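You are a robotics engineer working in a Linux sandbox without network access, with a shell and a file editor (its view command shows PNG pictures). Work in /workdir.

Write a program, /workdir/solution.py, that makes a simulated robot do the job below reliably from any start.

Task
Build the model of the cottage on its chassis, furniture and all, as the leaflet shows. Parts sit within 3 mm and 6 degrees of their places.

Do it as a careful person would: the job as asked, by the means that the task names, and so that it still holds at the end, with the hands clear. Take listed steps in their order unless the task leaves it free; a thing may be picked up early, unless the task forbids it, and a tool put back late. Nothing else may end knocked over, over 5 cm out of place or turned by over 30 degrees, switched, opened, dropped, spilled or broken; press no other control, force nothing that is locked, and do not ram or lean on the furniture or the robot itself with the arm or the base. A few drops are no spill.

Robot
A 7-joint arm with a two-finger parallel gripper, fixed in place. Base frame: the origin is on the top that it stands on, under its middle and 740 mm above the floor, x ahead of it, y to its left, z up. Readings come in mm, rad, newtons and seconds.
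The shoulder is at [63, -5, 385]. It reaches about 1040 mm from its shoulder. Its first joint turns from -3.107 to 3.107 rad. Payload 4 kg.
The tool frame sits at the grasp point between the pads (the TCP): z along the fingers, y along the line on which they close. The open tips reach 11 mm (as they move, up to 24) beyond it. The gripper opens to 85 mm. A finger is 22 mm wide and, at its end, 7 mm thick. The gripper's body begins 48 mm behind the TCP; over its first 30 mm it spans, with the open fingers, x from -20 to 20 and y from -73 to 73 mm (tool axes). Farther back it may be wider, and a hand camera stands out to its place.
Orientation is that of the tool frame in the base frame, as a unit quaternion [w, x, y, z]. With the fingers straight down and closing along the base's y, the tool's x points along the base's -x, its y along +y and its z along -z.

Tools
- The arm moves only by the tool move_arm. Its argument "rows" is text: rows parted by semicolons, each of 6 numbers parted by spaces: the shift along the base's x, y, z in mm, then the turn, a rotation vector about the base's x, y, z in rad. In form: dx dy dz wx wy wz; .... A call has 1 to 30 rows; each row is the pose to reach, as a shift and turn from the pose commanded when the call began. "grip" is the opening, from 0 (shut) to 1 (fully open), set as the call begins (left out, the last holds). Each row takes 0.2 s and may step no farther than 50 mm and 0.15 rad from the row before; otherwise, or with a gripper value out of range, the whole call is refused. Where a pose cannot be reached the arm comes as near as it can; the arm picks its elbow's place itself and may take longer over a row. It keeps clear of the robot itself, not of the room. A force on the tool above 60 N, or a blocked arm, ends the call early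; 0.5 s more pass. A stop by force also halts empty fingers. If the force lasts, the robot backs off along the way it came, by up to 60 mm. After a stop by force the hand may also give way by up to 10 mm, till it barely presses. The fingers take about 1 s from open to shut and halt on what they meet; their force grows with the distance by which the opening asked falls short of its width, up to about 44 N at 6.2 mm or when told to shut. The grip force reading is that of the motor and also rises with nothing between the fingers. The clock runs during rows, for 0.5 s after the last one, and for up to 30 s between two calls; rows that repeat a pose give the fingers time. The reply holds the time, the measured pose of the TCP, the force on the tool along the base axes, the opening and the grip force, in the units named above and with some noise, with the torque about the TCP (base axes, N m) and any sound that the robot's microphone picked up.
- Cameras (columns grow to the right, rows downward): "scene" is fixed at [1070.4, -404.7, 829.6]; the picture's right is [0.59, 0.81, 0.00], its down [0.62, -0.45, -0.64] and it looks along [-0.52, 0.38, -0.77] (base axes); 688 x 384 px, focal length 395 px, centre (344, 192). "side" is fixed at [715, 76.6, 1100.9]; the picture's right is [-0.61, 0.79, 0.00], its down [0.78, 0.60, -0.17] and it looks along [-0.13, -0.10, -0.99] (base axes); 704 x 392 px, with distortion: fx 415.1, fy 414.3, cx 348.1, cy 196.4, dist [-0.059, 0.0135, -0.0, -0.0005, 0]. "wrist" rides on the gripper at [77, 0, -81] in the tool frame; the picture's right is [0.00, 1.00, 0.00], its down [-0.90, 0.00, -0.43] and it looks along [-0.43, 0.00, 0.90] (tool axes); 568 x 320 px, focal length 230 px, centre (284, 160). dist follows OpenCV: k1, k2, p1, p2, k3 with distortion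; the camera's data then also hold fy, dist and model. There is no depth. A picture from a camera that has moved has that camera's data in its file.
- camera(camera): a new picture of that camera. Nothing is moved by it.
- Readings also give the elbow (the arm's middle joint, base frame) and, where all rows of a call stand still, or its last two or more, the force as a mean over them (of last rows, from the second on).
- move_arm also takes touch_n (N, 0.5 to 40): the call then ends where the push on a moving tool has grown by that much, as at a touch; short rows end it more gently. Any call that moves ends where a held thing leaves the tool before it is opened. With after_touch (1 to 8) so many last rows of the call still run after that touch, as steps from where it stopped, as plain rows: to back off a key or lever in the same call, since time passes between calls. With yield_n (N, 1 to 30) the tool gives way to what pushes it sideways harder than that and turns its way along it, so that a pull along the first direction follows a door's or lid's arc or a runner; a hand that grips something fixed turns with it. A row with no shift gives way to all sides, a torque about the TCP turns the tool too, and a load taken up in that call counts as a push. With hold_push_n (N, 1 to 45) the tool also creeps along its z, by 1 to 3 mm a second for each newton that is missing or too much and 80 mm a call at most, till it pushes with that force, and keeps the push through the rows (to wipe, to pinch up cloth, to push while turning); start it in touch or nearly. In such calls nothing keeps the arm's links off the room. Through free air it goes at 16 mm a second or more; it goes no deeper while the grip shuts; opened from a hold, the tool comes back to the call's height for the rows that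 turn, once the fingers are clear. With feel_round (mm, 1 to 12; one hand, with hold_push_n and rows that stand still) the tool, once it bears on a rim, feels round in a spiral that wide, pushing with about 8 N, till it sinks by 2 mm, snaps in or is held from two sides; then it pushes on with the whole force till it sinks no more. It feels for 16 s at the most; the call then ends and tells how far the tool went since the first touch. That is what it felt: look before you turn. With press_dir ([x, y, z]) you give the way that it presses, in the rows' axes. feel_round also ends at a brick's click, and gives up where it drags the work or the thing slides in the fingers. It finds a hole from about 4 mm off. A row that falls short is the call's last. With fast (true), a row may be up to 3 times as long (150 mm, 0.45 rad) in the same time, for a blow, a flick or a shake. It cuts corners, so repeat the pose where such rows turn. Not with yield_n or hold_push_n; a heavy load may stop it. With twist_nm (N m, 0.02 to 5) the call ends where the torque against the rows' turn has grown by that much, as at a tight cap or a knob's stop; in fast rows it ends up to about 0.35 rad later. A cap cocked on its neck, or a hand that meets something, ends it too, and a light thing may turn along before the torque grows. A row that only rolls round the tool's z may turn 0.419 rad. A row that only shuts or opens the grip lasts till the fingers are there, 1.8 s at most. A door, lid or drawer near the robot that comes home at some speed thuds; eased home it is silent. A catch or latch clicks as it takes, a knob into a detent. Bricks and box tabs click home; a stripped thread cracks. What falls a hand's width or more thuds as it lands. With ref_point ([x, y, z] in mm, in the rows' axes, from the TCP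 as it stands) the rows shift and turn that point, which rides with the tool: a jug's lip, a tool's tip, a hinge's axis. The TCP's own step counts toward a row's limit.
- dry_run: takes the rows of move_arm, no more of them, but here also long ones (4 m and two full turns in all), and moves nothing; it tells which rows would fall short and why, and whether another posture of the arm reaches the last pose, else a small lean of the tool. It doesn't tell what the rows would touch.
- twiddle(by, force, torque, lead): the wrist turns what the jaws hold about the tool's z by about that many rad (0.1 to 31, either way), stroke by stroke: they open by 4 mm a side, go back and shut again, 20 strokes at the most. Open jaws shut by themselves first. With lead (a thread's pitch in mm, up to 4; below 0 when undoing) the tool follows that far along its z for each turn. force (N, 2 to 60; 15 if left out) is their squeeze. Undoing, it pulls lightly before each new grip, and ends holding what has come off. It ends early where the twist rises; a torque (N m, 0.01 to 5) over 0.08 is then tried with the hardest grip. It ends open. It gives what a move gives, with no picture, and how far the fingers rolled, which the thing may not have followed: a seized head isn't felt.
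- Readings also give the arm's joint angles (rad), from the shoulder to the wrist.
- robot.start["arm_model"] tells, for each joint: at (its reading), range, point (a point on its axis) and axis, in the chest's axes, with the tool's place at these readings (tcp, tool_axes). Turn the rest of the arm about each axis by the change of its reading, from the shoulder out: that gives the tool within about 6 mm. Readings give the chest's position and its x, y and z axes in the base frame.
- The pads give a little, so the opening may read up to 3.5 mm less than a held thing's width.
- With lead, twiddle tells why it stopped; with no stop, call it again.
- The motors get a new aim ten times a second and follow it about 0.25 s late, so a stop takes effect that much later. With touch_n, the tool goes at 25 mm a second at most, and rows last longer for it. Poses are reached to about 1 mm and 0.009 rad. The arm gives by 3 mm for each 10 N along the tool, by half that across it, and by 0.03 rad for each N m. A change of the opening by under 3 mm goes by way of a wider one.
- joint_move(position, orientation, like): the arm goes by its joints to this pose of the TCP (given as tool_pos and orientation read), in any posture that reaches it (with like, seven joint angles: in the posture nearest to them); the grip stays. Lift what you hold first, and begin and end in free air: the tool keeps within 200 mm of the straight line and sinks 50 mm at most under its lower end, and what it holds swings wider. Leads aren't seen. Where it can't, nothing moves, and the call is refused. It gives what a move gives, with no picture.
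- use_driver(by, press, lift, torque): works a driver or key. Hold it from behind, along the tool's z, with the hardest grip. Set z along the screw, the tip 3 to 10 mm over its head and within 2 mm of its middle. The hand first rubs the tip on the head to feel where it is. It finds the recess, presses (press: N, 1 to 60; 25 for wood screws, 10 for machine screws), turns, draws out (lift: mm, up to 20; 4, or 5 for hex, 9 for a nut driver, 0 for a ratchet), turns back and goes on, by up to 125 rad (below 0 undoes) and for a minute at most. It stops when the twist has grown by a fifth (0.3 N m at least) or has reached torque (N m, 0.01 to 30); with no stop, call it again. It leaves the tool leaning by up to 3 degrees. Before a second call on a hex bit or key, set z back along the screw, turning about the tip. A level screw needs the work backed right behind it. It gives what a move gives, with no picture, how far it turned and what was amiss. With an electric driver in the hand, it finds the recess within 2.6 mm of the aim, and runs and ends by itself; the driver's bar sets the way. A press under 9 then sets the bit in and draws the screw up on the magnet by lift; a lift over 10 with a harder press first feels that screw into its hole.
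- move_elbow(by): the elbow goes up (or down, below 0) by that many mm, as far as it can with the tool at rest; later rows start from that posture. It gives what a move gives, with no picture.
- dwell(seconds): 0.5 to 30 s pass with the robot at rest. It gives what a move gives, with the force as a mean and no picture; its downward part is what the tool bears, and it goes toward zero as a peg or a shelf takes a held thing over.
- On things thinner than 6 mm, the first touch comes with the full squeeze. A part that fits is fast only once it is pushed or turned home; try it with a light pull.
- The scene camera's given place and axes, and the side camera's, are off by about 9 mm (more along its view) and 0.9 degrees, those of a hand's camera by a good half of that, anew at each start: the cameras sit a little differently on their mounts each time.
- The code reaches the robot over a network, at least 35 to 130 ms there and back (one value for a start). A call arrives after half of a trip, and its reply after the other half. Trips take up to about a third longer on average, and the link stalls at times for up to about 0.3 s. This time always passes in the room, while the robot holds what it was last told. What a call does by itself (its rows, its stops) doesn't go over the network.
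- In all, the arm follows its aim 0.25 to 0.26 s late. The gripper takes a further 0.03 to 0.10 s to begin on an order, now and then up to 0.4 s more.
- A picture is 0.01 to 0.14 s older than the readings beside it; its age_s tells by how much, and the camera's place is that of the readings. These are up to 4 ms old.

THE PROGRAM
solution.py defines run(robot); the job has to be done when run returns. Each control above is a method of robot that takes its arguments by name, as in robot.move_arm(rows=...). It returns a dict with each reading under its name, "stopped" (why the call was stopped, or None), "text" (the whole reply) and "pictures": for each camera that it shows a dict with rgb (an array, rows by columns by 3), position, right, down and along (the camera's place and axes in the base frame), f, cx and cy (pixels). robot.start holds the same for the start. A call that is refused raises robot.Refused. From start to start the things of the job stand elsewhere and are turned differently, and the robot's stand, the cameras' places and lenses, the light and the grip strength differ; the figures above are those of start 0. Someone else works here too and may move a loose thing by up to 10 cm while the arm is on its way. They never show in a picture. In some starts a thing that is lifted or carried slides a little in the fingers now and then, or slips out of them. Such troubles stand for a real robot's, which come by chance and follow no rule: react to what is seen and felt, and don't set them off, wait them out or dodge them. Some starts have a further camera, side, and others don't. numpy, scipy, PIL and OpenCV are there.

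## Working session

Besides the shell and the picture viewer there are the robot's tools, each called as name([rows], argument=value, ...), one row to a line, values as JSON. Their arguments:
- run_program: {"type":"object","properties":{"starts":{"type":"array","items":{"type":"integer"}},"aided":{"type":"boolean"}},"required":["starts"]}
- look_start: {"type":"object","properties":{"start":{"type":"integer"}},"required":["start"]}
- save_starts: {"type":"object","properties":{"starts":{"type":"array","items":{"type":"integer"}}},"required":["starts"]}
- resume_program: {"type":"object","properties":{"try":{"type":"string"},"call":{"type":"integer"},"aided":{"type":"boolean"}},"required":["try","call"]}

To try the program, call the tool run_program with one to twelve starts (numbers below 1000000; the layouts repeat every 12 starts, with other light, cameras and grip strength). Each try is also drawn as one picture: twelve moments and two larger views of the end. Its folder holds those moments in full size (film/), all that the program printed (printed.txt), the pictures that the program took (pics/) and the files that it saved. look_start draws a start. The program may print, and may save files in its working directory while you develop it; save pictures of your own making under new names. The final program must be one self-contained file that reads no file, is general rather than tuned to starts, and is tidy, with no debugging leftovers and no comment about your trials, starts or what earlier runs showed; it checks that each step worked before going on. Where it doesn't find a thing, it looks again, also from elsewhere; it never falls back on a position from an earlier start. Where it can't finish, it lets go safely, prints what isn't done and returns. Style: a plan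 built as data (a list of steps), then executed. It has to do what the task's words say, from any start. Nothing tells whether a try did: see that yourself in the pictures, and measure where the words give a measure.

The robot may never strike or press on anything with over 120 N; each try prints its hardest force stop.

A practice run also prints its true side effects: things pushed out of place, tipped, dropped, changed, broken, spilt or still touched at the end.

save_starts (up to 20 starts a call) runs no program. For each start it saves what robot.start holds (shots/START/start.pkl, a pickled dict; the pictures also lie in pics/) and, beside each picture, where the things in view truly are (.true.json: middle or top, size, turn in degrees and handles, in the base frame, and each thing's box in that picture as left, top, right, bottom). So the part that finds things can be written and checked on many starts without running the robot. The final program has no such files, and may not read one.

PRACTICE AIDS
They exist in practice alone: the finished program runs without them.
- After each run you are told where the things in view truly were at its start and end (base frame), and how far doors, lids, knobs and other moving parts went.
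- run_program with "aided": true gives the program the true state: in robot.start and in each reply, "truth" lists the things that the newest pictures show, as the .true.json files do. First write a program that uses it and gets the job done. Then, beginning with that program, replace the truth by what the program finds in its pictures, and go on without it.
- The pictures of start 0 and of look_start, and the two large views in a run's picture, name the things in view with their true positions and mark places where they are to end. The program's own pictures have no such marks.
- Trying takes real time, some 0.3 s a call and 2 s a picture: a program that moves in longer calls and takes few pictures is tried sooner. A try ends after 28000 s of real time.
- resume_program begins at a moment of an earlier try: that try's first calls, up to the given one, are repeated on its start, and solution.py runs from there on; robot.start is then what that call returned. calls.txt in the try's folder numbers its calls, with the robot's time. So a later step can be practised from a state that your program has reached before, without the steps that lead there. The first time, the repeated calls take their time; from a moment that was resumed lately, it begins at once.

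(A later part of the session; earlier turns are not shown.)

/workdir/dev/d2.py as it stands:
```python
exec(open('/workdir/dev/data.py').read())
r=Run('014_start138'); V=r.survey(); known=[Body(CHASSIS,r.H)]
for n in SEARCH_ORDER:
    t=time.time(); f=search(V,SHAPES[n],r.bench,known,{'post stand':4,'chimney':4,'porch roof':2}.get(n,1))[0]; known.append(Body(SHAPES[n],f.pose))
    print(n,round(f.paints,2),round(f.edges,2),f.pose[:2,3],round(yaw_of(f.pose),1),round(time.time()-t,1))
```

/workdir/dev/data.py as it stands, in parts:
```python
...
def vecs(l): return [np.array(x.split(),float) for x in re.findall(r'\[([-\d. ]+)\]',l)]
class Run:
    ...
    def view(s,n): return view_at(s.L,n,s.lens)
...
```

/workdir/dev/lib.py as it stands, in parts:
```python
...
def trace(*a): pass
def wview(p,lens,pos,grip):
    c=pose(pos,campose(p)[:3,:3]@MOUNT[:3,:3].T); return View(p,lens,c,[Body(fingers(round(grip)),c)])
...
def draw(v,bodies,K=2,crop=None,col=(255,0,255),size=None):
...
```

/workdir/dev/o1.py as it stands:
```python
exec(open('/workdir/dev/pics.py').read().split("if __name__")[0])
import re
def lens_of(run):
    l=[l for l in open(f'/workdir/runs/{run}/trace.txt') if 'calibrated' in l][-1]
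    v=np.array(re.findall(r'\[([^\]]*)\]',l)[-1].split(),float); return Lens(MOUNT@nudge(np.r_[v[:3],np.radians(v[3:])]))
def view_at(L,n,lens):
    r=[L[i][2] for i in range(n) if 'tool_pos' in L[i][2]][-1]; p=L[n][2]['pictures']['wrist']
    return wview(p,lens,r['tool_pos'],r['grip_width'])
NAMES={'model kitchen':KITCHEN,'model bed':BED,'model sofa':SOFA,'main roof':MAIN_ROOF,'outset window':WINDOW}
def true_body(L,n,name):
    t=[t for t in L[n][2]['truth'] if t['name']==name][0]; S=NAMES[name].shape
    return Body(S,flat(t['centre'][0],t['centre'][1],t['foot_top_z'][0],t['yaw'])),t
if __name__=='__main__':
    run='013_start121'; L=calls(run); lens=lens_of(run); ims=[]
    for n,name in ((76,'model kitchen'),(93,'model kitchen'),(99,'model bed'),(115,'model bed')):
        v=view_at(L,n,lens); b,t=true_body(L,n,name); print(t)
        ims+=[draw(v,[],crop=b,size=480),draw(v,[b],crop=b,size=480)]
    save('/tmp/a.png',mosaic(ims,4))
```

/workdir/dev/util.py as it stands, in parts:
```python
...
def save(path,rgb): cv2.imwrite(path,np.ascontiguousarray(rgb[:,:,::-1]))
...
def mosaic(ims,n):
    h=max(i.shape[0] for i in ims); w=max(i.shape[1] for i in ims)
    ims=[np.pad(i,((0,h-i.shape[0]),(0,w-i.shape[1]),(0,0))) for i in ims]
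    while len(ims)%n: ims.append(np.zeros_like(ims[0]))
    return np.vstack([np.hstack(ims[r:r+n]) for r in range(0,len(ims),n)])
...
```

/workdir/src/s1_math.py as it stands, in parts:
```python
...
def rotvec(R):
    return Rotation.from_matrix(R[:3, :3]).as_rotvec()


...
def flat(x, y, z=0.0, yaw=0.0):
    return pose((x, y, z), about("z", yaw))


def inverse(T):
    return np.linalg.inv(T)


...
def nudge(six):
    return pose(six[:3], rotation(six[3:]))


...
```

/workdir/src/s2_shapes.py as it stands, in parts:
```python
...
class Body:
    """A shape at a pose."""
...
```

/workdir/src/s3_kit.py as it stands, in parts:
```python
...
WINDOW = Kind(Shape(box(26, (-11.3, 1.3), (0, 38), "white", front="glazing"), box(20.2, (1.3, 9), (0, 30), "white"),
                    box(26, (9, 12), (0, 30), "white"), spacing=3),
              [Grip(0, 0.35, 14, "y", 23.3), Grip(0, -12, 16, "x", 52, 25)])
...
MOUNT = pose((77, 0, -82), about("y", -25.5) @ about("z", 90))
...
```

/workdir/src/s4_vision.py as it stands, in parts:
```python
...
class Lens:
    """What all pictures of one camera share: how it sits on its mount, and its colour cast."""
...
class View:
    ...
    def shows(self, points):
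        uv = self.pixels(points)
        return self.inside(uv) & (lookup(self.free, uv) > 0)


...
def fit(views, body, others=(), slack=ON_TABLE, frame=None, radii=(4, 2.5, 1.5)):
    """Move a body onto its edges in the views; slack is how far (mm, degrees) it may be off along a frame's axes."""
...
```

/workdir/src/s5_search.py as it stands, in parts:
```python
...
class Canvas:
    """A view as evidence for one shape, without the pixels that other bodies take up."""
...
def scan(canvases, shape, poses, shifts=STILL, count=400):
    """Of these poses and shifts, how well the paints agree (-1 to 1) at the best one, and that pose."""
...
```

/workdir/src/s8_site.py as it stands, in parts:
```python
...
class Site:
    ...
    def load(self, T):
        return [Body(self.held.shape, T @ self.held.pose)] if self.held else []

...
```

```bash
cd /workdir; mkdir -p bak; cp -r src bak/src_0245; python - <<'EOF'
s=open('/workdir/dev/data.py').read().split('\n',1)[1]
head='''exec(open('/workdir/dev/lib.py').read())
import re,collections
def calls(run):
    out=[]
    with open(f'/workdir/runs/{run}/calls.pkl','rb') as f:
        while True:
            try: out.append(pickle.load(f))
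            except (EOFError,pickle.UnpicklingError): return out
def lens_of(run):
    l=[l for l in open(f'/workdir/runs/{run}/trace.txt') if 'calibrated' in l][-1]
    v=np.array(re.findall(r'\\[([^\\]]*)\\]',l)[-1].split(),float); return Lens(MOUNT@nudge(np.r_[v[:3],np.radians(v[3:])]))
def view_at(L,n,lens):
    r=[L[i][2] for i in range(n) if 'tool_pos' in L[i][2]][-1]; p=L[n][2]['pictures']['wrist']
    return wview(p,lens,r['tool_pos'],r['grip_width'])
def six(A,B):
    D=inverse(B)@A; return np.r_[D[:3,3],np.degrees(rotvec(D))]
'''
open('/workdir/dev/data.py','w').write(head+s)
EOF
sed -i '1s/^/import os; os.environ["OPENBLAS_NUM_THREADS"]="1"\n/' dev/lib.py; python dev/d2.py
```

```text
rack 0.44 0.75 [ 656.04 -363.38] 131.6 4.9
main roof 0.28 0.76 [217.51  90.21] 138.7 2.4
post stand 0.61 0.85 [347.47 159.22] 146.4 1.9
porch roof 0.63 0.65 [254.56 319.94] 158.1 1.2
bed 0.28 0.71 [443.54 198.15] -121.3 1.8
sofa 0.62 0.69 [591.3   55.33] -94.5 1.6
steps 0.54 0.75 [287.36 233.7 ] -6.7 1.8
window 0.07 0.6 [636.3  -4.4] -24.7 2.6
kitchen 0.19 0.67 [ 717.35 -101.73] 72.8 3.1
chimney 0.22 0.57 [377.19 272.77] 165.0 0.9
```

```bash
cd /workdir; cat dev/shapefit.py | head -50; cat > dev/o2.py <<'EOF'
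exec(open('/workdir/dev/data.py').read())
def located(r,name):
    l=[l for l in r.lines if f' locate {name} ' in l][-1]; return flat(*vecs(l)[0][:2],0,float(l.split(']')[1].split()[0]))
if __name__=='__main__':
  ims=[]
  for run in ('014_start141','014_start136'):
    r=Run(run); T=located(r,'window')
    if run[-1]=='1': T=flat(367,-368,0,-71)
    else: T=flat(444.8,416.2,0,59.7)
    b=Body(WINDOW.shape,T); V=[r.view(n) for n in r.cams if n<130]; V=sorted([v for v in V if v.shows(b.middle)],key=lambda v:np.linalg.norm(v.eye-b.middle))[:4]
    for v in V:
        f=fit([v],b); print(round(f.share,2),f.count,six(f.pose,T),round(scan([Canvas(v,b.shape)],b.shape,[T])[0],2))
        ims+=[draw(v,[],crop=b,size=230),draw(v,[b],crop=b,size=230)]
  save('/tmp/a.png',mosaic(ims,8))
EOF
python dev/o2.py
```

```text
import sys; sys.path.insert(0,'/workdir/dev')
exec(open('/workdir/src/s1_math.py').read()); exec(open('/workdir/src/s2_shapes.py').read())
import pickle
from scipy.optimize import least_squares
from util import save, up, mosaic
np.set_printoptions(suppress=True,linewidth=200)
MOUNT = pose((77, 0, -82), about("y", -25.45) @ about("z", 90))
def tool_pose(reply):
    w, x, y, z = reply["orientation"]
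    return pose(reply["tool_pos"], Rotation.from_quat([x, y, z, w]).as_matrix())
class V:
    def __init__(s,l):
        s.l=l; s.tool=tool_pose(l); s.mount=MOUNT; s.f=l['f']; s.c=np.array([l['cx'],l['cy']]); s.lin=((l['rgb']/255.)**2.2).astype(np.float32)
    @property
    def T(s): return s.tool@s.mount
    def px(s,P,T=None):
        q=apply(inverse(s.T if T is None else T),P); return q[...,:2]/q[...,2:]*s.f+s.c
def match(v,shape,T,r,others=()):
    eye=apply(inverse(T),v.T[:3,3]); k=shape.clear_edges(eye,v.f)
    P=apply(T,shape.points[k]); D=shape.tangents[k]@T[:3,:3].T
    uv=v.px(P); t=v.px(P+D*shape.spacing/2)-uv; n=unit(np.c_[-t[:,1],t[:,0]])
    ok=(uv>5).all(1)&(uv<[563,315]).all(1)&~((uv[:,1]>200)&(np.abs(uv[:,0]-284)>66))&(np.linalg.norm(t,axis=1)>.8)
    for sh,To in others:
        e=apply(inverse(To),v.T[:3,3]); d=apply(inverse(To),P)-e; L=np.linalg.norm(d,axis=1); ok&=sh.cast(e,d/L[:,None])[0]>L-1
    k,uv,t,n=k[ok],uv[ok],t[ok],n[ok]
    if not len(k): return k,uv,n,np.zeros(0)
    s=np.arange(-r-1.5,r+1.51,.25); q=uv[:,None]+s[None,:,None]*n[:,None]-.5
    pr=sum(cv2.remap(v.lin,(q+e*t[:,None]).astype(np.float32),None,cv2.INTER_LINEAR) for e in (-.7,-.35,0,.35,.7))/5
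    d=np.linalg.norm(pr[:,6:]-pr[:,:-6],axis=2); lev=np.linalg.norm(pr[:,6:]+pr[:,:-6],axis=2)/2+.03; s=s[3:-3]
    pk=np.zeros_like(d,bool); pk[:,1:-1]=(d[:,1:-1]>=d[:,2:])&(d[:,1:-1]>d[:,:-2])
    sc=np.where(pk,np.minimum(d/lev,.6)*np.exp(-.5*(s/(r*.8))**2),0); j=sc.argmax(1); i=np.arange(len(j))
    w=np.clip(d-.7*d[i,j][:,None],0,None)*(np.abs(s[None]-s[j][:,None])<1.1); off=(w*s).sum(1)/(w.sum(1)+1e-9)
    st=np.where(pk[i,j],(d/lev)[i,j],0)
    return k,uv+off[:,None]*n,n,np.clip((st-.08)/.25,0,1)
def shapefit(build,par,groups,free=None,sched=(5,3,2,1.5,1.5),cal=False,zfree=False,show=None,K=4,geo_from=1):
    """groups: list of [x,y,yaw,(z)],views"""
    names=[k for k in par if free is None or k in free]; par=dict(par); p0=np.array([par[k] for k in names],float); p=p0.copy()
    poses=np.array([list(g[0])+[0]*(4-len(g[0])) for g in groups],float); m=np.zeros((len(groups),6))
    for it,r in enumerate(sched):
        sh=build(**{**par,**dict(zip(names,p))})
        M=[[match(v,sh,flat(x,y,z,a),r) for v in g[1]] for (x,y,a,z),g in zip(poses,groups)]
        ng=len(groups); z0=poses[:,3].copy()
        def res(x):
            ps=x[:4*ng].reshape(-1,4); mm=x[4*ng:10*ng].reshape(-1,6); pp=x[10*ng:]
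            C=np.vstack([s.corners for s in build(solids=True,**{**par,**dict(zip(names,pp))})]); P=C[sh.ends[:,0]]*(1-sh.shares)+C[sh.ends[:,1]]*sh.shares
            out=[]
            for (xx,yy,a,z),g,Ms,mi in zip(ps,groups,M,mm):
                for v,(k,q,n,w) in zip(g[1],Ms): out.append(((v.px(apply(flat(xx,yy,z,a),P[k]),v.T@nudge(mi*[1,1,1,.01,.01,.01]))-q)*n).sum(1)*w)
            return np.concatenate(out+[(pp-p0)*(.05 if it>=geo_from else 50),(ps[:,3]-z0)*(.01 if zfree else 1000),mm.ravel()*(.02 if cal else 100)])
        x=least_squares(res,np.r_[poses.ravel(),m.ravel()*0,p],loss='cauchy',f_scale=r/4,max_nfev=25).x
0.62 62 [0.49 0.45 0.   0.   0.   1.13] 0.09
0.63 54 [0.58 0.28 0.   0.   0.   0.48] 0.09
0.58 55 [0.45 0.56 0.   0.   0.   0.66] 0.08
0.55 98 [1.33 0.06 0.   0.   0.   0.15] 0.18
0.52 97 [-0.24  0.48  0.    0.    0.    0.02] 0.14
0.54 108 [-0.19  0.13  0.    0.    0.   -0.07] 0.14
0.62 98 [-0.58  0.21  0.    0.    0.    0.08] 0.08
0.64 82 [-0.38  0.17  0.    0.    0.   -0.13] 0.1
```

View /tmp/a.png

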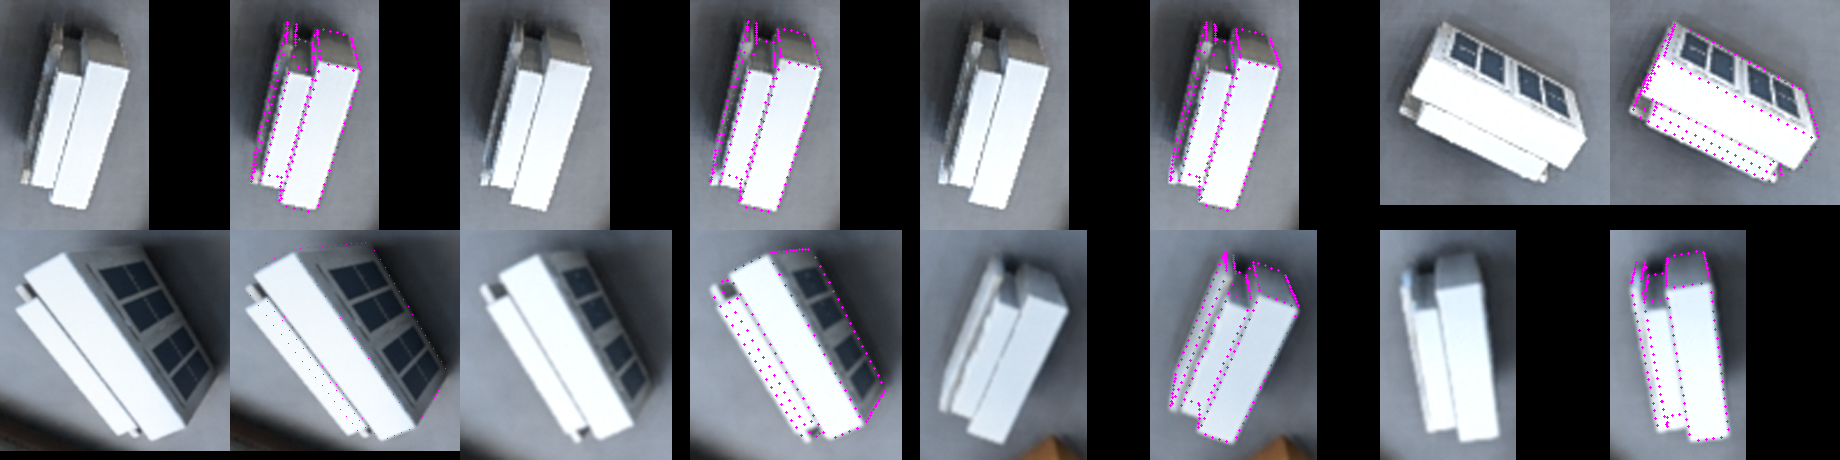

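```bash
cd /workdir; ls; ls src dev bak runs; wc -l src/*.py; cat src/s1_math.py src/s2_shapes.py
```

```text
bak
dev
pics
runs
shots
solution.py
src
start0
trace.txt
bak:
src_0245

dev:
all12.pkl
arm0.py
build.py
c1.py
c2.py
c3.py
cal12.pkl
collect.py
d1.py
d1.sh
d2.py
data.py
deck_cam.pkl
deck_mix.pkl
deck_tool.pkl
deckfit.py
deckfit2.py
e1.py
e2.py
e3.py
e4.py
ed.py
ev.py
f1.py
f2.py
f3.py
f4.py
g1.py
g2.py
g3.py
g4.py
head.py
leaf.py
lf.py
lf2.py
lib.py
mounts.pkl
o1.py
o2.py
pics.py
poses12.pkl
r1.py
rec.py
replay.py
shapefit.py
st1.py
st2.py
t0.py
t1.py
t2.py
util.py
v1.py
v2.py
v3.py
v4.py
v5.py
v6.py
v7.py
v8.py
v9.py
x1.py

runs:
002_start7
003_start4
004_start4
005_start2
006_start2
007_start3
008_start3
009_start0
009_start1
009_start4
010_start10
010_start11
010_start2
010_start3
010_start5
010_start6
010_start7
010_start8
010_start9
011_start0
011_start6
013_start121
014_start132
014_start133
014_start134
014_start135
014_start136
014_start137
014_start138
014_start139
014_start140
014_start141
014_start142
014_start143

src:
s1_math.py
s2_shapes.py
s3_kit.py
s4_vision.py
s5_search.py
s6_arm.py
s7_plans.py
s8_site.py
s9_builder.py
   84 src/s1_math.py
  146 src/s2_shapes.py
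  150 src/s3_kit.py
  180 src/s4_vision.py
  229 src/s5_search.py
  126 src/s6_arm.py
  151 src/s7_plans.py
  211 src/s8_site.py
  199 src/s9_builder.py
 1476 total
import contextlib
import copy
import functools
import itertools
from dataclasses import dataclass, field

import cv2
import numpy as np
from scipy import fft
from scipy.spatial import ConvexHull
from scipy.spatial.transform import Rotation


class Trouble(Exception):
    """A step did not work out; the message says how."""


# ---------------------------------------------------------------- poses (4 x 4, mm)

def pose(xyz=(0, 0, 0), rot=None):
    T = np.eye(4)
    T[:3, 3] = xyz
    if rot is not None:
        T[:3, :3] = rot
    return T


def rotation(vector):
    return cv2.Rodrigues(np.asarray(vector, float))[0]


def rotvec(R):
    return Rotation.from_matrix(R[:3, :3]).as_rotvec()


def about(axis, degrees):
    return rotation(np.eye(3)["xyz".index(axis)] * np.radians(degrees))


def flat(x, y, z=0.0, yaw=0.0):
    return pose((x, y, z), about("z", yaw))


def inverse(T):
    return np.linalg.inv(T)


def apply(T, points):
    return np.asarray(points, float) @ T[:3, :3].T + T[:3, 3]


def shifted(T, by):
    return pose(T[:3, 3] + by, T[:3, :3])


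def raised(T, by):
    return shifted(T, (0, 0, by))


def at_height(T, z):
    return raised(T, z - T[2, 3])


def nudge(six):
    return pose(six[:3], rotation(six[3:]))


def yaw_of(T):
    return np.degrees(np.arctan2(T[1, 0], T[0, 0]))


def wrap(degrees):
    return (degrees + 180) % 360 - 180


def gap(A, B):
    """Distance (mm) and angle (degrees) between two poses."""
    return np.linalg.norm(A[:3, 3] - B[:3, 3]), np.degrees(np.linalg.norm(rotvec(A[:3, :3] @ B[:3, :3].T)))


def unit(v):
    return v / (np.linalg.norm(v, axis=-1, keepdims=True) + 1e-12)


# ---------------------------------------------------------------- shapes: unions of convex solids

class Solid:
    """A convex outline in (y, z), anticlockwise, drawn out along x; faces may have paints of their own."""

    def __init__(self, x, outline, paint, **faces):
        outline = np.array(outline, float)
        n = len(outline)
        self.corners = np.array([[end, y, z] for end in x for y, z in outline])
        along = unit(np.roll(outline, -1, 0) - outline)
        self.normals = np.vstack([np.c_[np.zeros(n), along[:, 1], -along[:, 0]], [[-1, 0, 0], [1, 0, 0]]])
        self.offsets = np.r_[(self.normals[:n] * self.corners[:n]).sum(1), -x[0], x[1]]
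        self.edges = [e for i in range(n) for e in ((i, (i + 1) % n), (n + i, n + (i + 1) % n), (i, n + i))]
        sides = {"top": (0, 0, 1), "front": (0, -1, 0), "back": (0, 1, 0)}
        self.paints = [next((faces[k] for k, d in sides.items() if k in faces and normal @ d > 0.7), paint)
                       for normal in self.normals]

    def moved(self, T):
        other = copy.copy(self)
        other.corners, other.normals = apply(T, self.corners), self.normals @ T[:3, :3].T
        other.offsets = self.offsets + other.normals @ T[:3, 3]
        return other


def box(x, y, z, paint="other", **faces):
    x, y = [(-v, v) if np.isscalar(v) else v for v in (x, y)]
    return Solid(x, [(y[0], z[0]), (y[1], z[0]), (y[1], z[1]), (y[0], z[1])], paint, **faces)


def gable(x, half, foot, eave, ridge):
    outline = [(-half, foot), (half, foot), (half, eave), (0, ridge), (-half, eave)]
    return Solid(x, outline, "other", top="tile")


def hollow(x, y, length, width, z):
    """The mouth of a pocket for a part of that length and width."""
    a, b = length / 2 + 0.3, width / 2 + 0.3
    return box((x - a, x + a), (y - b, y + b), (z, z + 0.02), "hole")


class Shape:
    def __init__(self, *solids, spacing=4.0):
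        self.solids = solids
        self.spacing = spacing
        width = max(len(s.offsets) for s in solids)
        picks = [np.minimum(np.arange(width), len(s.offsets) - 1) for s in solids]
        self.normals = np.stack([s.normals[k] for s, k in zip(solids, picks)], 1).astype(np.float32)
        self.offsets = np.stack([s.offsets[k] for s, k in zip(solids, picks)], 1).astype(np.float32)
        self.paints = np.append(np.stack([np.array(s.paints)[k] for s, k in zip(solids, picks)], 1), "outside")
        self.corners = np.vstack([s.corners for s in solids])
        self.low, self.high = self.corners.min(0), self.corners.max(0)
        self.middle = (self.low + self.high) / 2
        self.radius = np.linalg.norm(self.high - self.low) / 2
        first = np.cumsum([0] + [len(s.corners) for s in solids])
        ends, shares = [], []
        for base, solid in zip(first, solids):
            for i, j in solid.edges:
                count = int(np.linalg.norm(solid.corners[i] - solid.corners[j]) / spacing - 0.2)
                ends += [(base + i, base + j)] * count
                shares += [(k + 1) / (count + 1) for k in range(count)]
        self.ends, self.shares = np.array(ends), np.array(shares)[:, None]
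        a, b = self.corners[self.ends[:, 0]], self.corners[self.ends[:, 1]]
        self.points, self.tangents = a + (b - a) * self.shares, unit(b - a)
        self.cloud = np.vstack([self.corners, self.points])

    def along_normals(self, vectors):
        return (self.normals.reshape(-1, 3) @ np.float32(vectors).T).reshape(*self.offsets.shape, len(vectors))

    def cast(self, eye, rays):
        """Depth and face (-1 for none) that each ray from the eye meets first."""
        rate = self.along_normals(rays) + np.float32(1e-12)
        t = (self.offsets - self.normals @ np.float32(eye))[..., None] / rate
        entering = np.where(rate < 0, t, -np.inf)
        enter = entering.max(0)
        enter[(enter > np.where(rate > 0, t, np.inf).min(0)) | (enter < 0)] = np.inf
        solid, each = enter.argmin(0), np.arange(len(rays))
        depth = enter[solid, each]
        return depth, np.where(np.isfinite(depth), entering[:, solid, each].argmax(0) * len(self.solids) + solid, -1)

    def distance(self, points):
        """A lower bound on how far each point is outside the shape (below 0: inside)."""
        return (self.along_normals(points) - self.offsets[..., None]).max(0).min(0)

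    def same_face(self, a, b):
        planes = np.vstack([np.c_[self.normals.reshape(-1, 3), self.offsets.ravel() / 10], np.zeros(4)])
        return (self.paints[a] == self.paints[b]) & (np.abs(planes[a] - planes[b]).max(1) < 0.05)

    def clear_edges(self, eye, focal):
        """The edge points that the eye sees with no other edge close by, and the paints on their two sides."""
        reach = np.linalg.norm(self.points - eye, axis=1)
        rays = (self.points - eye) / reach[:, None]
        seen = np.flatnonzero(self.cast(eye, rays)[0] > reach - 0.3)
        side = unit(np.cross(rays[seen], self.tangents[seen])) / focal
        far_a, near_a, near_b, far_b = [self.cast(eye, rays[seen] + k * side)[1] for k in (-2.2, -0.5, 0.5, 2.2)]
        clear = ~self.same_face(near_a, near_b) & self.same_face(far_a, near_a) & self.same_face(near_b, far_b)
        return seen[clear], self.paints[near_a[clear]], self.paints[near_b[clear]]


@dataclass(eq=False)
class Body:
    """A shape at a pose."""
    shape: Shape
    pose: np.ndarray

    def middle(self):
        return apply(self.pose, self.shape.middle)

    def cloud(self):
        return apply(self.pose, self.shape.cloud)

    def bounds(self):
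        corners = apply(self.pose, self.shape.corners)
        return corners.min(0), corners.max(0)

    def local(self, points):
        return (points - self.pose[:3, 3]) @ self.pose[:3, :3]

    def distance(self, points):
        local = self.local(points)
        rough = functools.reduce(np.maximum, np.maximum(self.shape.low - local, local - self.shape.high).T)
        near = rough < 30
        rough[near] = self.shape.distance(local[near])
        return rough

    def clearance(self, other):
        apart = max(*(self.bounds[0] - other.bounds[1]), *(other.bounds[0] - self.bounds[1]))
        return apart if apart > 30 else min(self.distance(other.cloud).min(), other.distance(self.cloud).min())

    def hides(self, eye, points):
        """Which of the points this body hides from the eye."""
        reach = np.linalg.norm(points - eye, axis=1)
        rays, way = (points - eye) / reach[:, None], self.middle - eye
        hidden = (way @ way - (rays @ way) ** 2 < self.shape.radius ** 2) & (rays @ way - self.shape.radius < reach)
        if hidden.any():
            hidden[hidden] = self.shape.cast(self.local(eye), rays[hidden] @ self.pose[:3, :3])[0] < reach[hidden] - 0.7
        return hidden


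def joined(*bodies, spacing=5.0):
    """One body from several, in the frame of the first."""
    origin = inverse(bodies[0].pose)
    solids = [solid.moved(origin @ body.pose) for body in bodies for solid in body.shape.solids]
    return Body(Shape(*solids, spacing=spacing), bodies[0].pose)
```

```bash
cd /workdir; cat src/s3_kit.py src/s4_vision.py
```

```text
# ---------------------------------------------------------------- the kit (origins: middle of the underside)

DECK = 46.0
FLOOR = DECK - 10
SQUARE = [(1, 1), (1, -1), (-1, 1), (-1, -1)]


@dataclass(frozen=True)
class Grip:
    """Where the pads take a part: their middle, the height of their tips, the axis they close on, the width."""
    x: float
    y: float
    tips: float
    axis: str
    width: float
    cost: float = 0.0


@dataclass(frozen=True, eq=False)
class Kind:
    shape: Shape
    grips: list
    symmetry: int = 1


def panel(tab, spans, paint="lime", **faces):
    faces = faces or {"front": "green", "back": "beige"}
    return Shape(box(tab / 2, 3, (0, 10)), *[box(x, 3, (10, top), paint, **faces) for x, top in spans])


def panel_grips(top, *places):
    return [Grip(x, 0, top - 24, "y", 6, 3 * rank) for rank, x in enumerate(places)]


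BED = Kind(Shape(box(24, 19, (0, 23), "brown"), box((-24, -21), 19, (23, 36), "brown"),
                 box((-21, 23.6), 18.6, (23, 26), "blue"), box((-19.3, -10.2), (2.4, 16.8), (26, 28), "white"),
                 box((-19.3, -10.2), (-16.8, -2.4), (26, 28), "white"), spacing=3),
           [Grip(0, 0, 13.5, "y", 38), Grip(0, 0, 13.5, "x", 48, 4)])
KITCHEN = Kind(Shape(box(29, (-20, -2), (0, 34), "white", top="counter"),
                     box((11, 29), (-2, 20), (0, 34), "white", top="counter"), spacing=3),
               [Grip(-6, -11, 14, "y", 18), Grip(0, -10, 14, "x", 59.5, 4), Grip(19, 0, 14, "y", 40, 8)])
SOFA = Kind(Shape(box(23, 10, (0, 21), "orange"), box(23, (4, 10), (21, 32.5), "orange"),
                  box((18.5, 23), (-10, 4), (21, 26.5), "orange"), box((-23, -18.5), (-10, 4), (21, 26.5), "orange"),
                  spacing=3),
            [Grip(0, 0, 13, "y", 20), Grip(0, 0, 13, "x", 46, 4)])
WINDOW = Kind(Shape(box(26, (-11.3, 1.3), (0, 38), "white", front="glazing"), box(20.2, (1.3, 9), (0, 30), "white"),
                    box(26, (9, 12), (0, 30), "white"), spacing=3),
              [Grip(0, 0.35, 14, "y", 23.3), Grip(0, -12, 16, "x", 52, 25)])
STAIR = Kind(Shape(box(14, 12, (0, 14), "brown"), box(14, (-4, 12), (14, 22), "brown"),
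                   box(14, (4, 12), (22, 30), "brown"), spacing=3),
             [Grip(0, 0, 13, "x", 28)])
CHIMNEY = Kind(Shape(box(7, 7, (0, 34), "stone"), box(8.5, 8.5, (34, 38), "dark"), spacing=3),
               [Grip(0, 0, 18, "y", 17)], symmetry=4)
PORCH_ROOF = Kind(Shape(gable((-28, 28), 60, 6.5, 9.5, 28.5), box(16, 40, (0, 6.5))),
                  [Grip(0, y, 9, "x", 55, abs(y) / 4) for y in (0, 18, -18)], symmetry=2)
MAIN_ROOF = Kind(Shape(gable((-100, 100), 60, 7, 9, 28), box(88, 44, (0, 7)), box((-70, 30), 20, (15, 45), "other"),
                       gable((-72.3, 32.5), 22.8, 45, 47.3, 53.2), box((55, 77), 11, (20, 39), "dark"),
                       hollow(66, 0, 14, 14, 39), spacing=5),
                 [Grip(x, 0, 27, "y", 44, abs(x) / 5) for x in (0, 15, -20, -40)])
POST = Kind(Shape(box(5, 5, (0, 78), "brown"), spacing=3), [Grip(x, 0, 58, "y", 10, abs(x) / 2) for x in (0, 4, -4)],
            symmetry=4)
LONG_WALL = Kind(panel(150, [(95, 78)]), panel_grips(78, 0, 25, -25))
NOTCHED_WALL = Kind(panel(130, [((-95, -6), 78), ((-6, 36), 40), ((36, 95), 78)]), panel_grips(78, -22, -40, 52))
END_WALL = Kind(panel(60, [(44.5, 78)]), panel_grips(78, 0, 20, -20))
ENTRANCE_WALL = Kind(panel(50, [(44.5, 78)]), panel_grips(78, 0, 20, -20))
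PARTITION = Kind(panel(40, [(44.5, 70)], "cream", top="cream"), panel_grips(70, 0, 20, -20))
RAILING = Kind(panel(56, [(39, 38)], "other", top="brown"), panel_grips(40, 0, 15, -15), symmetry=2)

POCKETS = [(0, 48, 150, 6), (0, -48, 130, 6), (-92, 0, 6, 60), (-24, 0, 6, 40), (92, 0, 6, 50), (152, 0, 6, 56),
           (-59, 0, 48, 38), (54, 30, 46, 20), (15, -32, 58, 18), (35, -21, 18, 40),
           *[(131 + 21 * i, 46 * j, 10, 10) for i, j in SQUARE]]
CHASSIS = Shape(box((-147, 179), (-89.3, 73), (0, 16), top="gravel"), hollow(131, -71.3, 28, 24, 16),
                box((-100, 163), 57, (FLOOR, DECK), "wood"), *[hollow(*pocket, DECK) for pocket in POCKETS])
RACK = Shape(box(105, 105, (0, 18), "wood"), spacing=5)
POST_STAND = Shape(box(40, 40, (0, 18), "wood"))
ROBOT_STAND = Shape(box((-125, 124), (-130, 220), (72, 101)), box(80, 80, (0, 72)), box((-95, -25), (130, 200), (101, 900)),
                    box((5, 115), 55, (101, 330)), spacing=12)
PAGE = pose((0, 0, 2), about("x", 60))
LEAFLET = Shape(box(211, (0, 299), (-2, 0)).moved(PAGE), box((75, 197), (10, 72), (0, 0.1), "dark").moved(PAGE), spacing=8)
# The print on the leaflet's page, as blots: middle, half width, half height, darkness.
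BLOTS = [(-80, 279, 125, 10, 1.0), (-132, 213, 52, 22, 1.8), (2, 212, 42, 22, 1.0), (138, 205, 34, 20, 0.8),
         (-134, 124, 32, 26, 1.3), (2, 124, 40, 24, 1.0), (138, 124, 32, 26, 1.4),
         (-134, 38, 34, 24, 1.0), (2, 45, 48, 30, 2.4), (136, 41, 68, 34, 2.8)]


@dataclass(frozen=True)
class Step:
    """One part: its place on the chassis (x, y, z, yaw), how deep it goes in there, how far aside it comes down,
    from where the hand looks past it, and the holder that it waits in (if any) with its place there."""
    name: str
    kind: Kind
    place: tuple
    depth: float = 10.0
    aside: tuple = (0, 0, 0)
    peek: tuple = (0, 0, 0)
    holder: str = ""
    slot: tuple = (0, 0)


PLAN = [
    Step("sofa", SOFA, (54, 30, FLOOR, 0)),
    Step("kitchen", KITCHEN, (15, -21, FLOOR, 0)),
    Step("bed", BED, (-59, 0, FLOOR, 0)),
    Step("entrance wall", ENTRANCE_WALL, (92, 0, FLOOR, 90), holder="rack", slot=(57, -25, 8)),
    Step("end wall", END_WALL, (-92, 0, FLOOR, -90), holder="rack", slot=(-57, -25, 8)),
    Step("partition", PARTITION, (-24, 0, FLOOR, 90), holder="rack", slot=(-57, -80, 8)),
    Step("notched wall", NOTCHED_WALL, (0, -48, FLOOR, 0), aside=(0, -4, 0), holder="rack", slot=(0, 30, 8)),
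    Step("long wall", LONG_WALL, (0, 48, FLOOR, 180), aside=(0, 4, 0), holder="rack", slot=(0, 85, 8)),
    Step("railing", RAILING, (152, 0, FLOOR, 90), holder="rack", slot=(57, -80, 8)),
    *[Step(f"post {n + 1}", POST, (131 + 21 * i, 46 * j, FLOOR, 0), aside=(0, 2 * j, 0), holder="post stand",
           slot=(22 * i, 22 * j, 8)) for n, (i, j) in enumerate(SQUARE)],
    Step("window", WINDOW, (15, -53.15, FLOOR + 40, 0), depth=38),
    Step("porch roof", PORCH_ROOF, (131, 0, FLOOR + 71.5, 0), depth=6.5),
    Step("main roof", MAIN_ROOF, (0, 0, FLOOR + 71.5, 0), depth=7, peek=(0, -130, 0)),
    Step("steps", STAIR, (131, -71.3, 9, 0), depth=7, aside=(0, -3, 0)),
    Step("chimney", CHIMNEY, (66, 0, FLOOR + 100, 0)),
]
HOLDERS = {"rack": (RACK, 1), "post stand": (POST_STAND, 4)}
SEARCH_ORDER = ["rack", "main roof", "post stand", "porch roof", "bed", "sofa", "steps", "window", "kitchen", "chimney"]


# ---------------------------------------------------------------- the hand (tool frame)

DOWN = np.diag([-1.0, 1.0, -1.0])
MOUNT = pose((77, 0, -82), about("y", -25.5) @ about("z", 90))


def tip_reach(opening):
    """How far the finger tips stand out beyond the TCP."""
    return np.sqrt(57.15 ** 2 - (opening / 2 - 5.4) ** 2) - 32.5


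@functools.lru_cache(maxsize=None)
def fingers(opening):
    a, tip = opening / 2, tip_reach(opening)
    crank = np.radians(33) - np.arcsin((a - 5.4) / 57.15)
    y, z = 37.5 + 32 * np.cos(crank), 32 * np.sin(crank) - 83
    links = np.array([(8, -93), (y, z - 7), (y, z + 4), (a + 32, tip - 47), (a + 13, tip - 39), (a + 2, tip - 39)])
    right = [box(11, (a, a + 7.5), (tip - 38, tip)),
             Solid((-13.5, 13.5), [(a + 2, tip - 50), (a + 31, tip - 57), (a + 31, tip - 45), (a + 10, tip - 16)], "other"),
             Solid((-20, 20), links[ConvexHull(links).vertices], "other")]
    return Shape(*right, *[solid.moved(flat(0, 0, 0, 180)) for solid in right], spacing=6)


@functools.lru_cache(maxsize=None)
def hand(opening):
    return Shape(*fingers(opening).solids, box(20, 45, (-78, -48)), box(44, 44, (-310, -78)),
                 box((40, 102), 17, (-115, -68)), box((-77, -37), 22, (-132, -78)), box((40, 102), 50, (-178, -128)),
                 spacing=9)

# ---------------------------------------------------------------- pictures

def camera_pose(picture):
    axes = np.array([picture["right"], picture["down"], picture["along"]], float).T
    return pose(picture["position"], Rotation.from_matrix(axes).as_matrix())


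class Lens:
    """What all pictures of one camera share: how it sits on its mount, and its colour cast."""

    def __init__(self, mount):
        self.mount = mount
        self.cast = np.zeros(3)


class View:
    """A picture with the pose of what carried the camera, and the parts of the robot that were in front of it."""

    def __init__(self, picture, lens, carrier, covers):
        self.lens, self.carrier, self.covers = lens, carrier, covers
        self.focal, self.centre = picture["f"], np.array([picture["cx"], picture["cy"]], float)
        self.light = ((np.asarray(picture["rgb"]) / 255.0) ** 2.2).astype(np.float32)
        self.size = np.array(self.light.shape[1::-1])
        self.free = np.ones(self.light.shape[:2], np.uint8)
        for body in self.covers:
            self.blot(self.free, body)

    @property
    def pose(self):
        return self.carrier @ self.lens.mount

    @property
    def eye(self):
        return self.pose[:3, 3]

    def grain(self):
        """For each pixel: the doubled direction of a level edge there, as long as it is strong, and the sharpness."""
        smooth = cv2.GaussianBlur(np.log(self.light + 0.02), (0, 0), 0.7)
        gx, gy = cv2.Sobel(smooth, -1, 1, 0) / 8, cv2.Sobel(smooth, -1, 0, 1) / 8
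        channel = (gx ** 2 + gy ** 2).argmax(2)[..., None]
        gx, gy = [np.take_along_axis(g, channel, 2)[..., 0] for g in (gx, gy)]
        x, y = np.meshgrid(*[(np.arange(n) + 0.5 - c) / self.focal for n, c in zip(self.size, self.centre)])
        normal = np.dstack([gx, gy, -gx * x - gy * y]) @ (self.pose[0, :3] + 1j * self.pose[1, :3])
        power = gx ** 2 + gy ** 2
        steepness = (-unit(np.dstack([x, y, np.ones_like(x)])) @ self.pose[2, :3]).clip(0)
        return (np.complex64((normal / (np.abs(normal) + 1e-9)) ** 2 * power / (power + 0.07 ** 2)),
                np.float32((steepness * self.focal / self.eye[2]) ** 2))

    def pixels(self, points):
        q = apply(inverse(self.pose), points)
        return q[..., :2] / np.maximum(q[..., 2:], 1.0) * self.focal + self.centre

    def rays(self, uv):
        return unit(np.c_[(uv - self.centre) / self.focal, np.ones(len(uv))]) @ self.pose[:3, :3].T

    def blot(self, mask, body):
        """Clear the pixels of a mask that a body takes up, and a few around them."""
        for solid in body.shape.solids:
            outline = cv2.convexHull(self.pixels(apply(body.pose, solid.corners)).clip(-9e3, 9e3).astype(np.int32))
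            cv2.fillConvexPoly(mask, outline, 0)
            cv2.polylines(mask, [outline], True, 0, 4)

    def inside(self, uv, margin=5):
        return ((uv > margin) & (uv < self.size - margin)).all(-1)

    def shows(self, points):
        uv = self.pixels(points)
        return self.inside(uv) & (lookup(self.free, uv) > 0)


def lookup(image, uv):
    u, v = [np.clip(uv[..., i], 0, image.shape[1 - i] - 1).astype(np.intp) for i in (0, 1)]
    return image[v, u]


@dataclass
class Edges:
    """Points on a shape's edges and where one view shows them, measured across the edge."""
    points: np.ndarray
    found: np.ndarray
    across: np.ndarray
    weight: np.ndarray


def find_edges(view, body, radius, others=()):
    shape, T = body.shape, body.pose
    picked, before, after = shape.clear_edges(body.local(view.eye), view.focal)
    points, tangents = apply(T, shape.points[picked]), shape.tangents[picked] @ T[:3, :3].T
    uv = view.pixels(points)
    along = view.pixels(points + tangents * shape.spacing / 2) - uv
    keep = view.inside(uv, radius + 3) & (np.linalg.norm(along, axis=1) > 0.6)
    side = np.cross(points - view.eye, tangents) * 2.5 / view.focal
    for other, sign in itertools.product([*view.covers, *others], (1, -1)):
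        keep[keep] = ~other.hides(view.eye, (points + sign * side)[keep])
    brighter = ((before == "hole").astype(int) - (after == "hole"))[keep]
    points, uv, along = shape.points[picked][keep], uv[keep], along[keep]
    across = unit(np.c_[-along[:, 1], along[:, 0]])
    if not len(points):
        return Edges(points, uv, across, np.zeros(0))
    offsets = np.arange(-radius - 1.5, radius + 1.51, 0.25)
    grid = uv[:, None] + offsets[:, None] * across[:, None] - 0.5
    profile = np.mean([cv2.remap(view.light, (grid + share * along[:, None]).astype(np.float32), None, cv2.INTER_LINEAR)
                       for share in (-0.7, -0.35, 0, 0.35, 0.7)], axis=0)
    change, offsets = profile[:, 6:] - profile[:, :-6], offsets[3:-3]
    step = np.linalg.norm(change, axis=2) * (change.sum(2) * brighter[:, None] >= 0)
    contrast = step / (np.linalg.norm(profile[:, 6:] + profile[:, :-6], axis=2) / 2 + 0.02)
    peak = np.zeros(step.shape, bool)
    peak[:, 1:-1] = (step[:, 1:-1] >= step[:, 2:]) & (step[:, 1:-1] > step[:, :-2])
    contrast = np.minimum(contrast, 0.6) * peak
    rows, best = np.arange(len(step)), (contrast * np.exp(-0.8 * (offsets / radius) ** 2)).argmax(1)
    crest = np.clip(step - 0.7 * step[rows, best, None], 0, None) * (np.abs(offsets - offsets[best, None]) < 1.1)
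    offset = crest @ offsets / (crest.sum(1) + 1e-9)
    return Edges(points, uv + offset[:, None] * across, across, np.clip((contrast[rows, best] - 0.08) / 0.25, 0, 1))


def misfit(view, edges, T, frame):
    """Pixel errors of the edges, and their rates for a nudge of the body (in a frame) and of the camera."""
    camera = view.pose
    points = apply(T, edges.points)
    q = apply(inverse(camera), points)
    error = ((view.pixels(points) - edges.found) * edges.across).sum(1)
    rate = np.c_[edges.across, -(edges.across * q[:, :2]).sum(1) / q[:, 2]] * view.focal / q[:, 2:]
    turned = rate @ camera[:3, :3].T @ frame[:3, :3]
    return error, np.c_[turned, np.cross(apply(inverse(frame), points), turned)], -np.c_[rate, np.cross(q, rate)]


def robust(error, edges, scale):
    return edges.weight ** 2 / (1 + (error / scale) ** 2) ** 2


ON_TABLE = (10, 10, 0, 0, 0, 10)


@dataclass
class Fit:
    """A fitted pose, the share of the expected edges that were found there, and how many were expected."""
    pose: np.ndarray
    share: float
    count: int


def fit(views, body, others=(), slack=ON_TABLE, frame=None, radii=(4, 2.5, 1.5)):
    """Move a body onto its edges in the views; slack is how far (mm, degrees) it may be off along a frame's axes."""
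    frame = body.pose if frame is None else frame
    spread = np.r_[slack[:3], np.radians(slack[3:])]
    T, moved = body.pose, np.zeros(6)
    for radius in radii:
        edges = [find_edges(view, Body(body.shape, T), radius, others) for view in views]
        for scale in (radius, radius / 2, radius / 3, radius / 3):
            normal, pull = np.eye(6), -moved
            for view, seen in zip(views, edges):
                error, rates, _ = misfit(view, seen, T, frame)
                weighted = (rates * spread).T * robust(error, seen, scale)
                normal, pull = normal + weighted @ (rates * spread), pull - weighted @ error
            moved = moved + np.linalg.solve(normal, pull)
            T = frame @ nudge(moved * spread) @ inverse(frame) @ body.pose
    hits = np.concatenate([seen.weight * np.exp(-(misfit(view, seen, T, frame)[0] / 0.8) ** 2)
                           for view, seen in zip(views, edges)])
    return Fit(T, hits.sum() / (len(hits) + 5), len(hits))


def calibrate(views, shape, guesses):
    """Fit the camera's mount together with the pose of a body on the table, from a guess of it for each view."""
    lens, T = views[0].lens, flat(*guesses[0][:2, 3], 0, yaw_of(guesses[0]))
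    spread = np.r_[100, 100, 0, 0, 0, 1, 10, 10, 10, 0.02, 0.02, 0.02]
    for radius in (2.5, 2.5, 1.5, 1.5):
        edges = [find_edges(view, Body(shape, guess), radius) for view, guess in zip(views, guesses)]
        for scale in (50, 10, 2, 1, 0.5, 0.5):
            normal, pull = np.eye(12), np.zeros(12)
            for view, seen in zip(views, edges):
                error, *rates = misfit(view, seen, T, T)
                rates = np.hstack(rates) * spread
                weighted = rates.T * robust(error, seen, scale)
                normal, pull = normal + weighted @ rates, pull - weighted @ error
            change = np.linalg.solve(normal, pull) * spread
            T, lens.mount = T @ nudge(change[:6]), lens.mount @ nudge(change[6:])
        guesses = [T] * len(views)
    return fit(views, Body(shape, T), radii=(1.5,))
```

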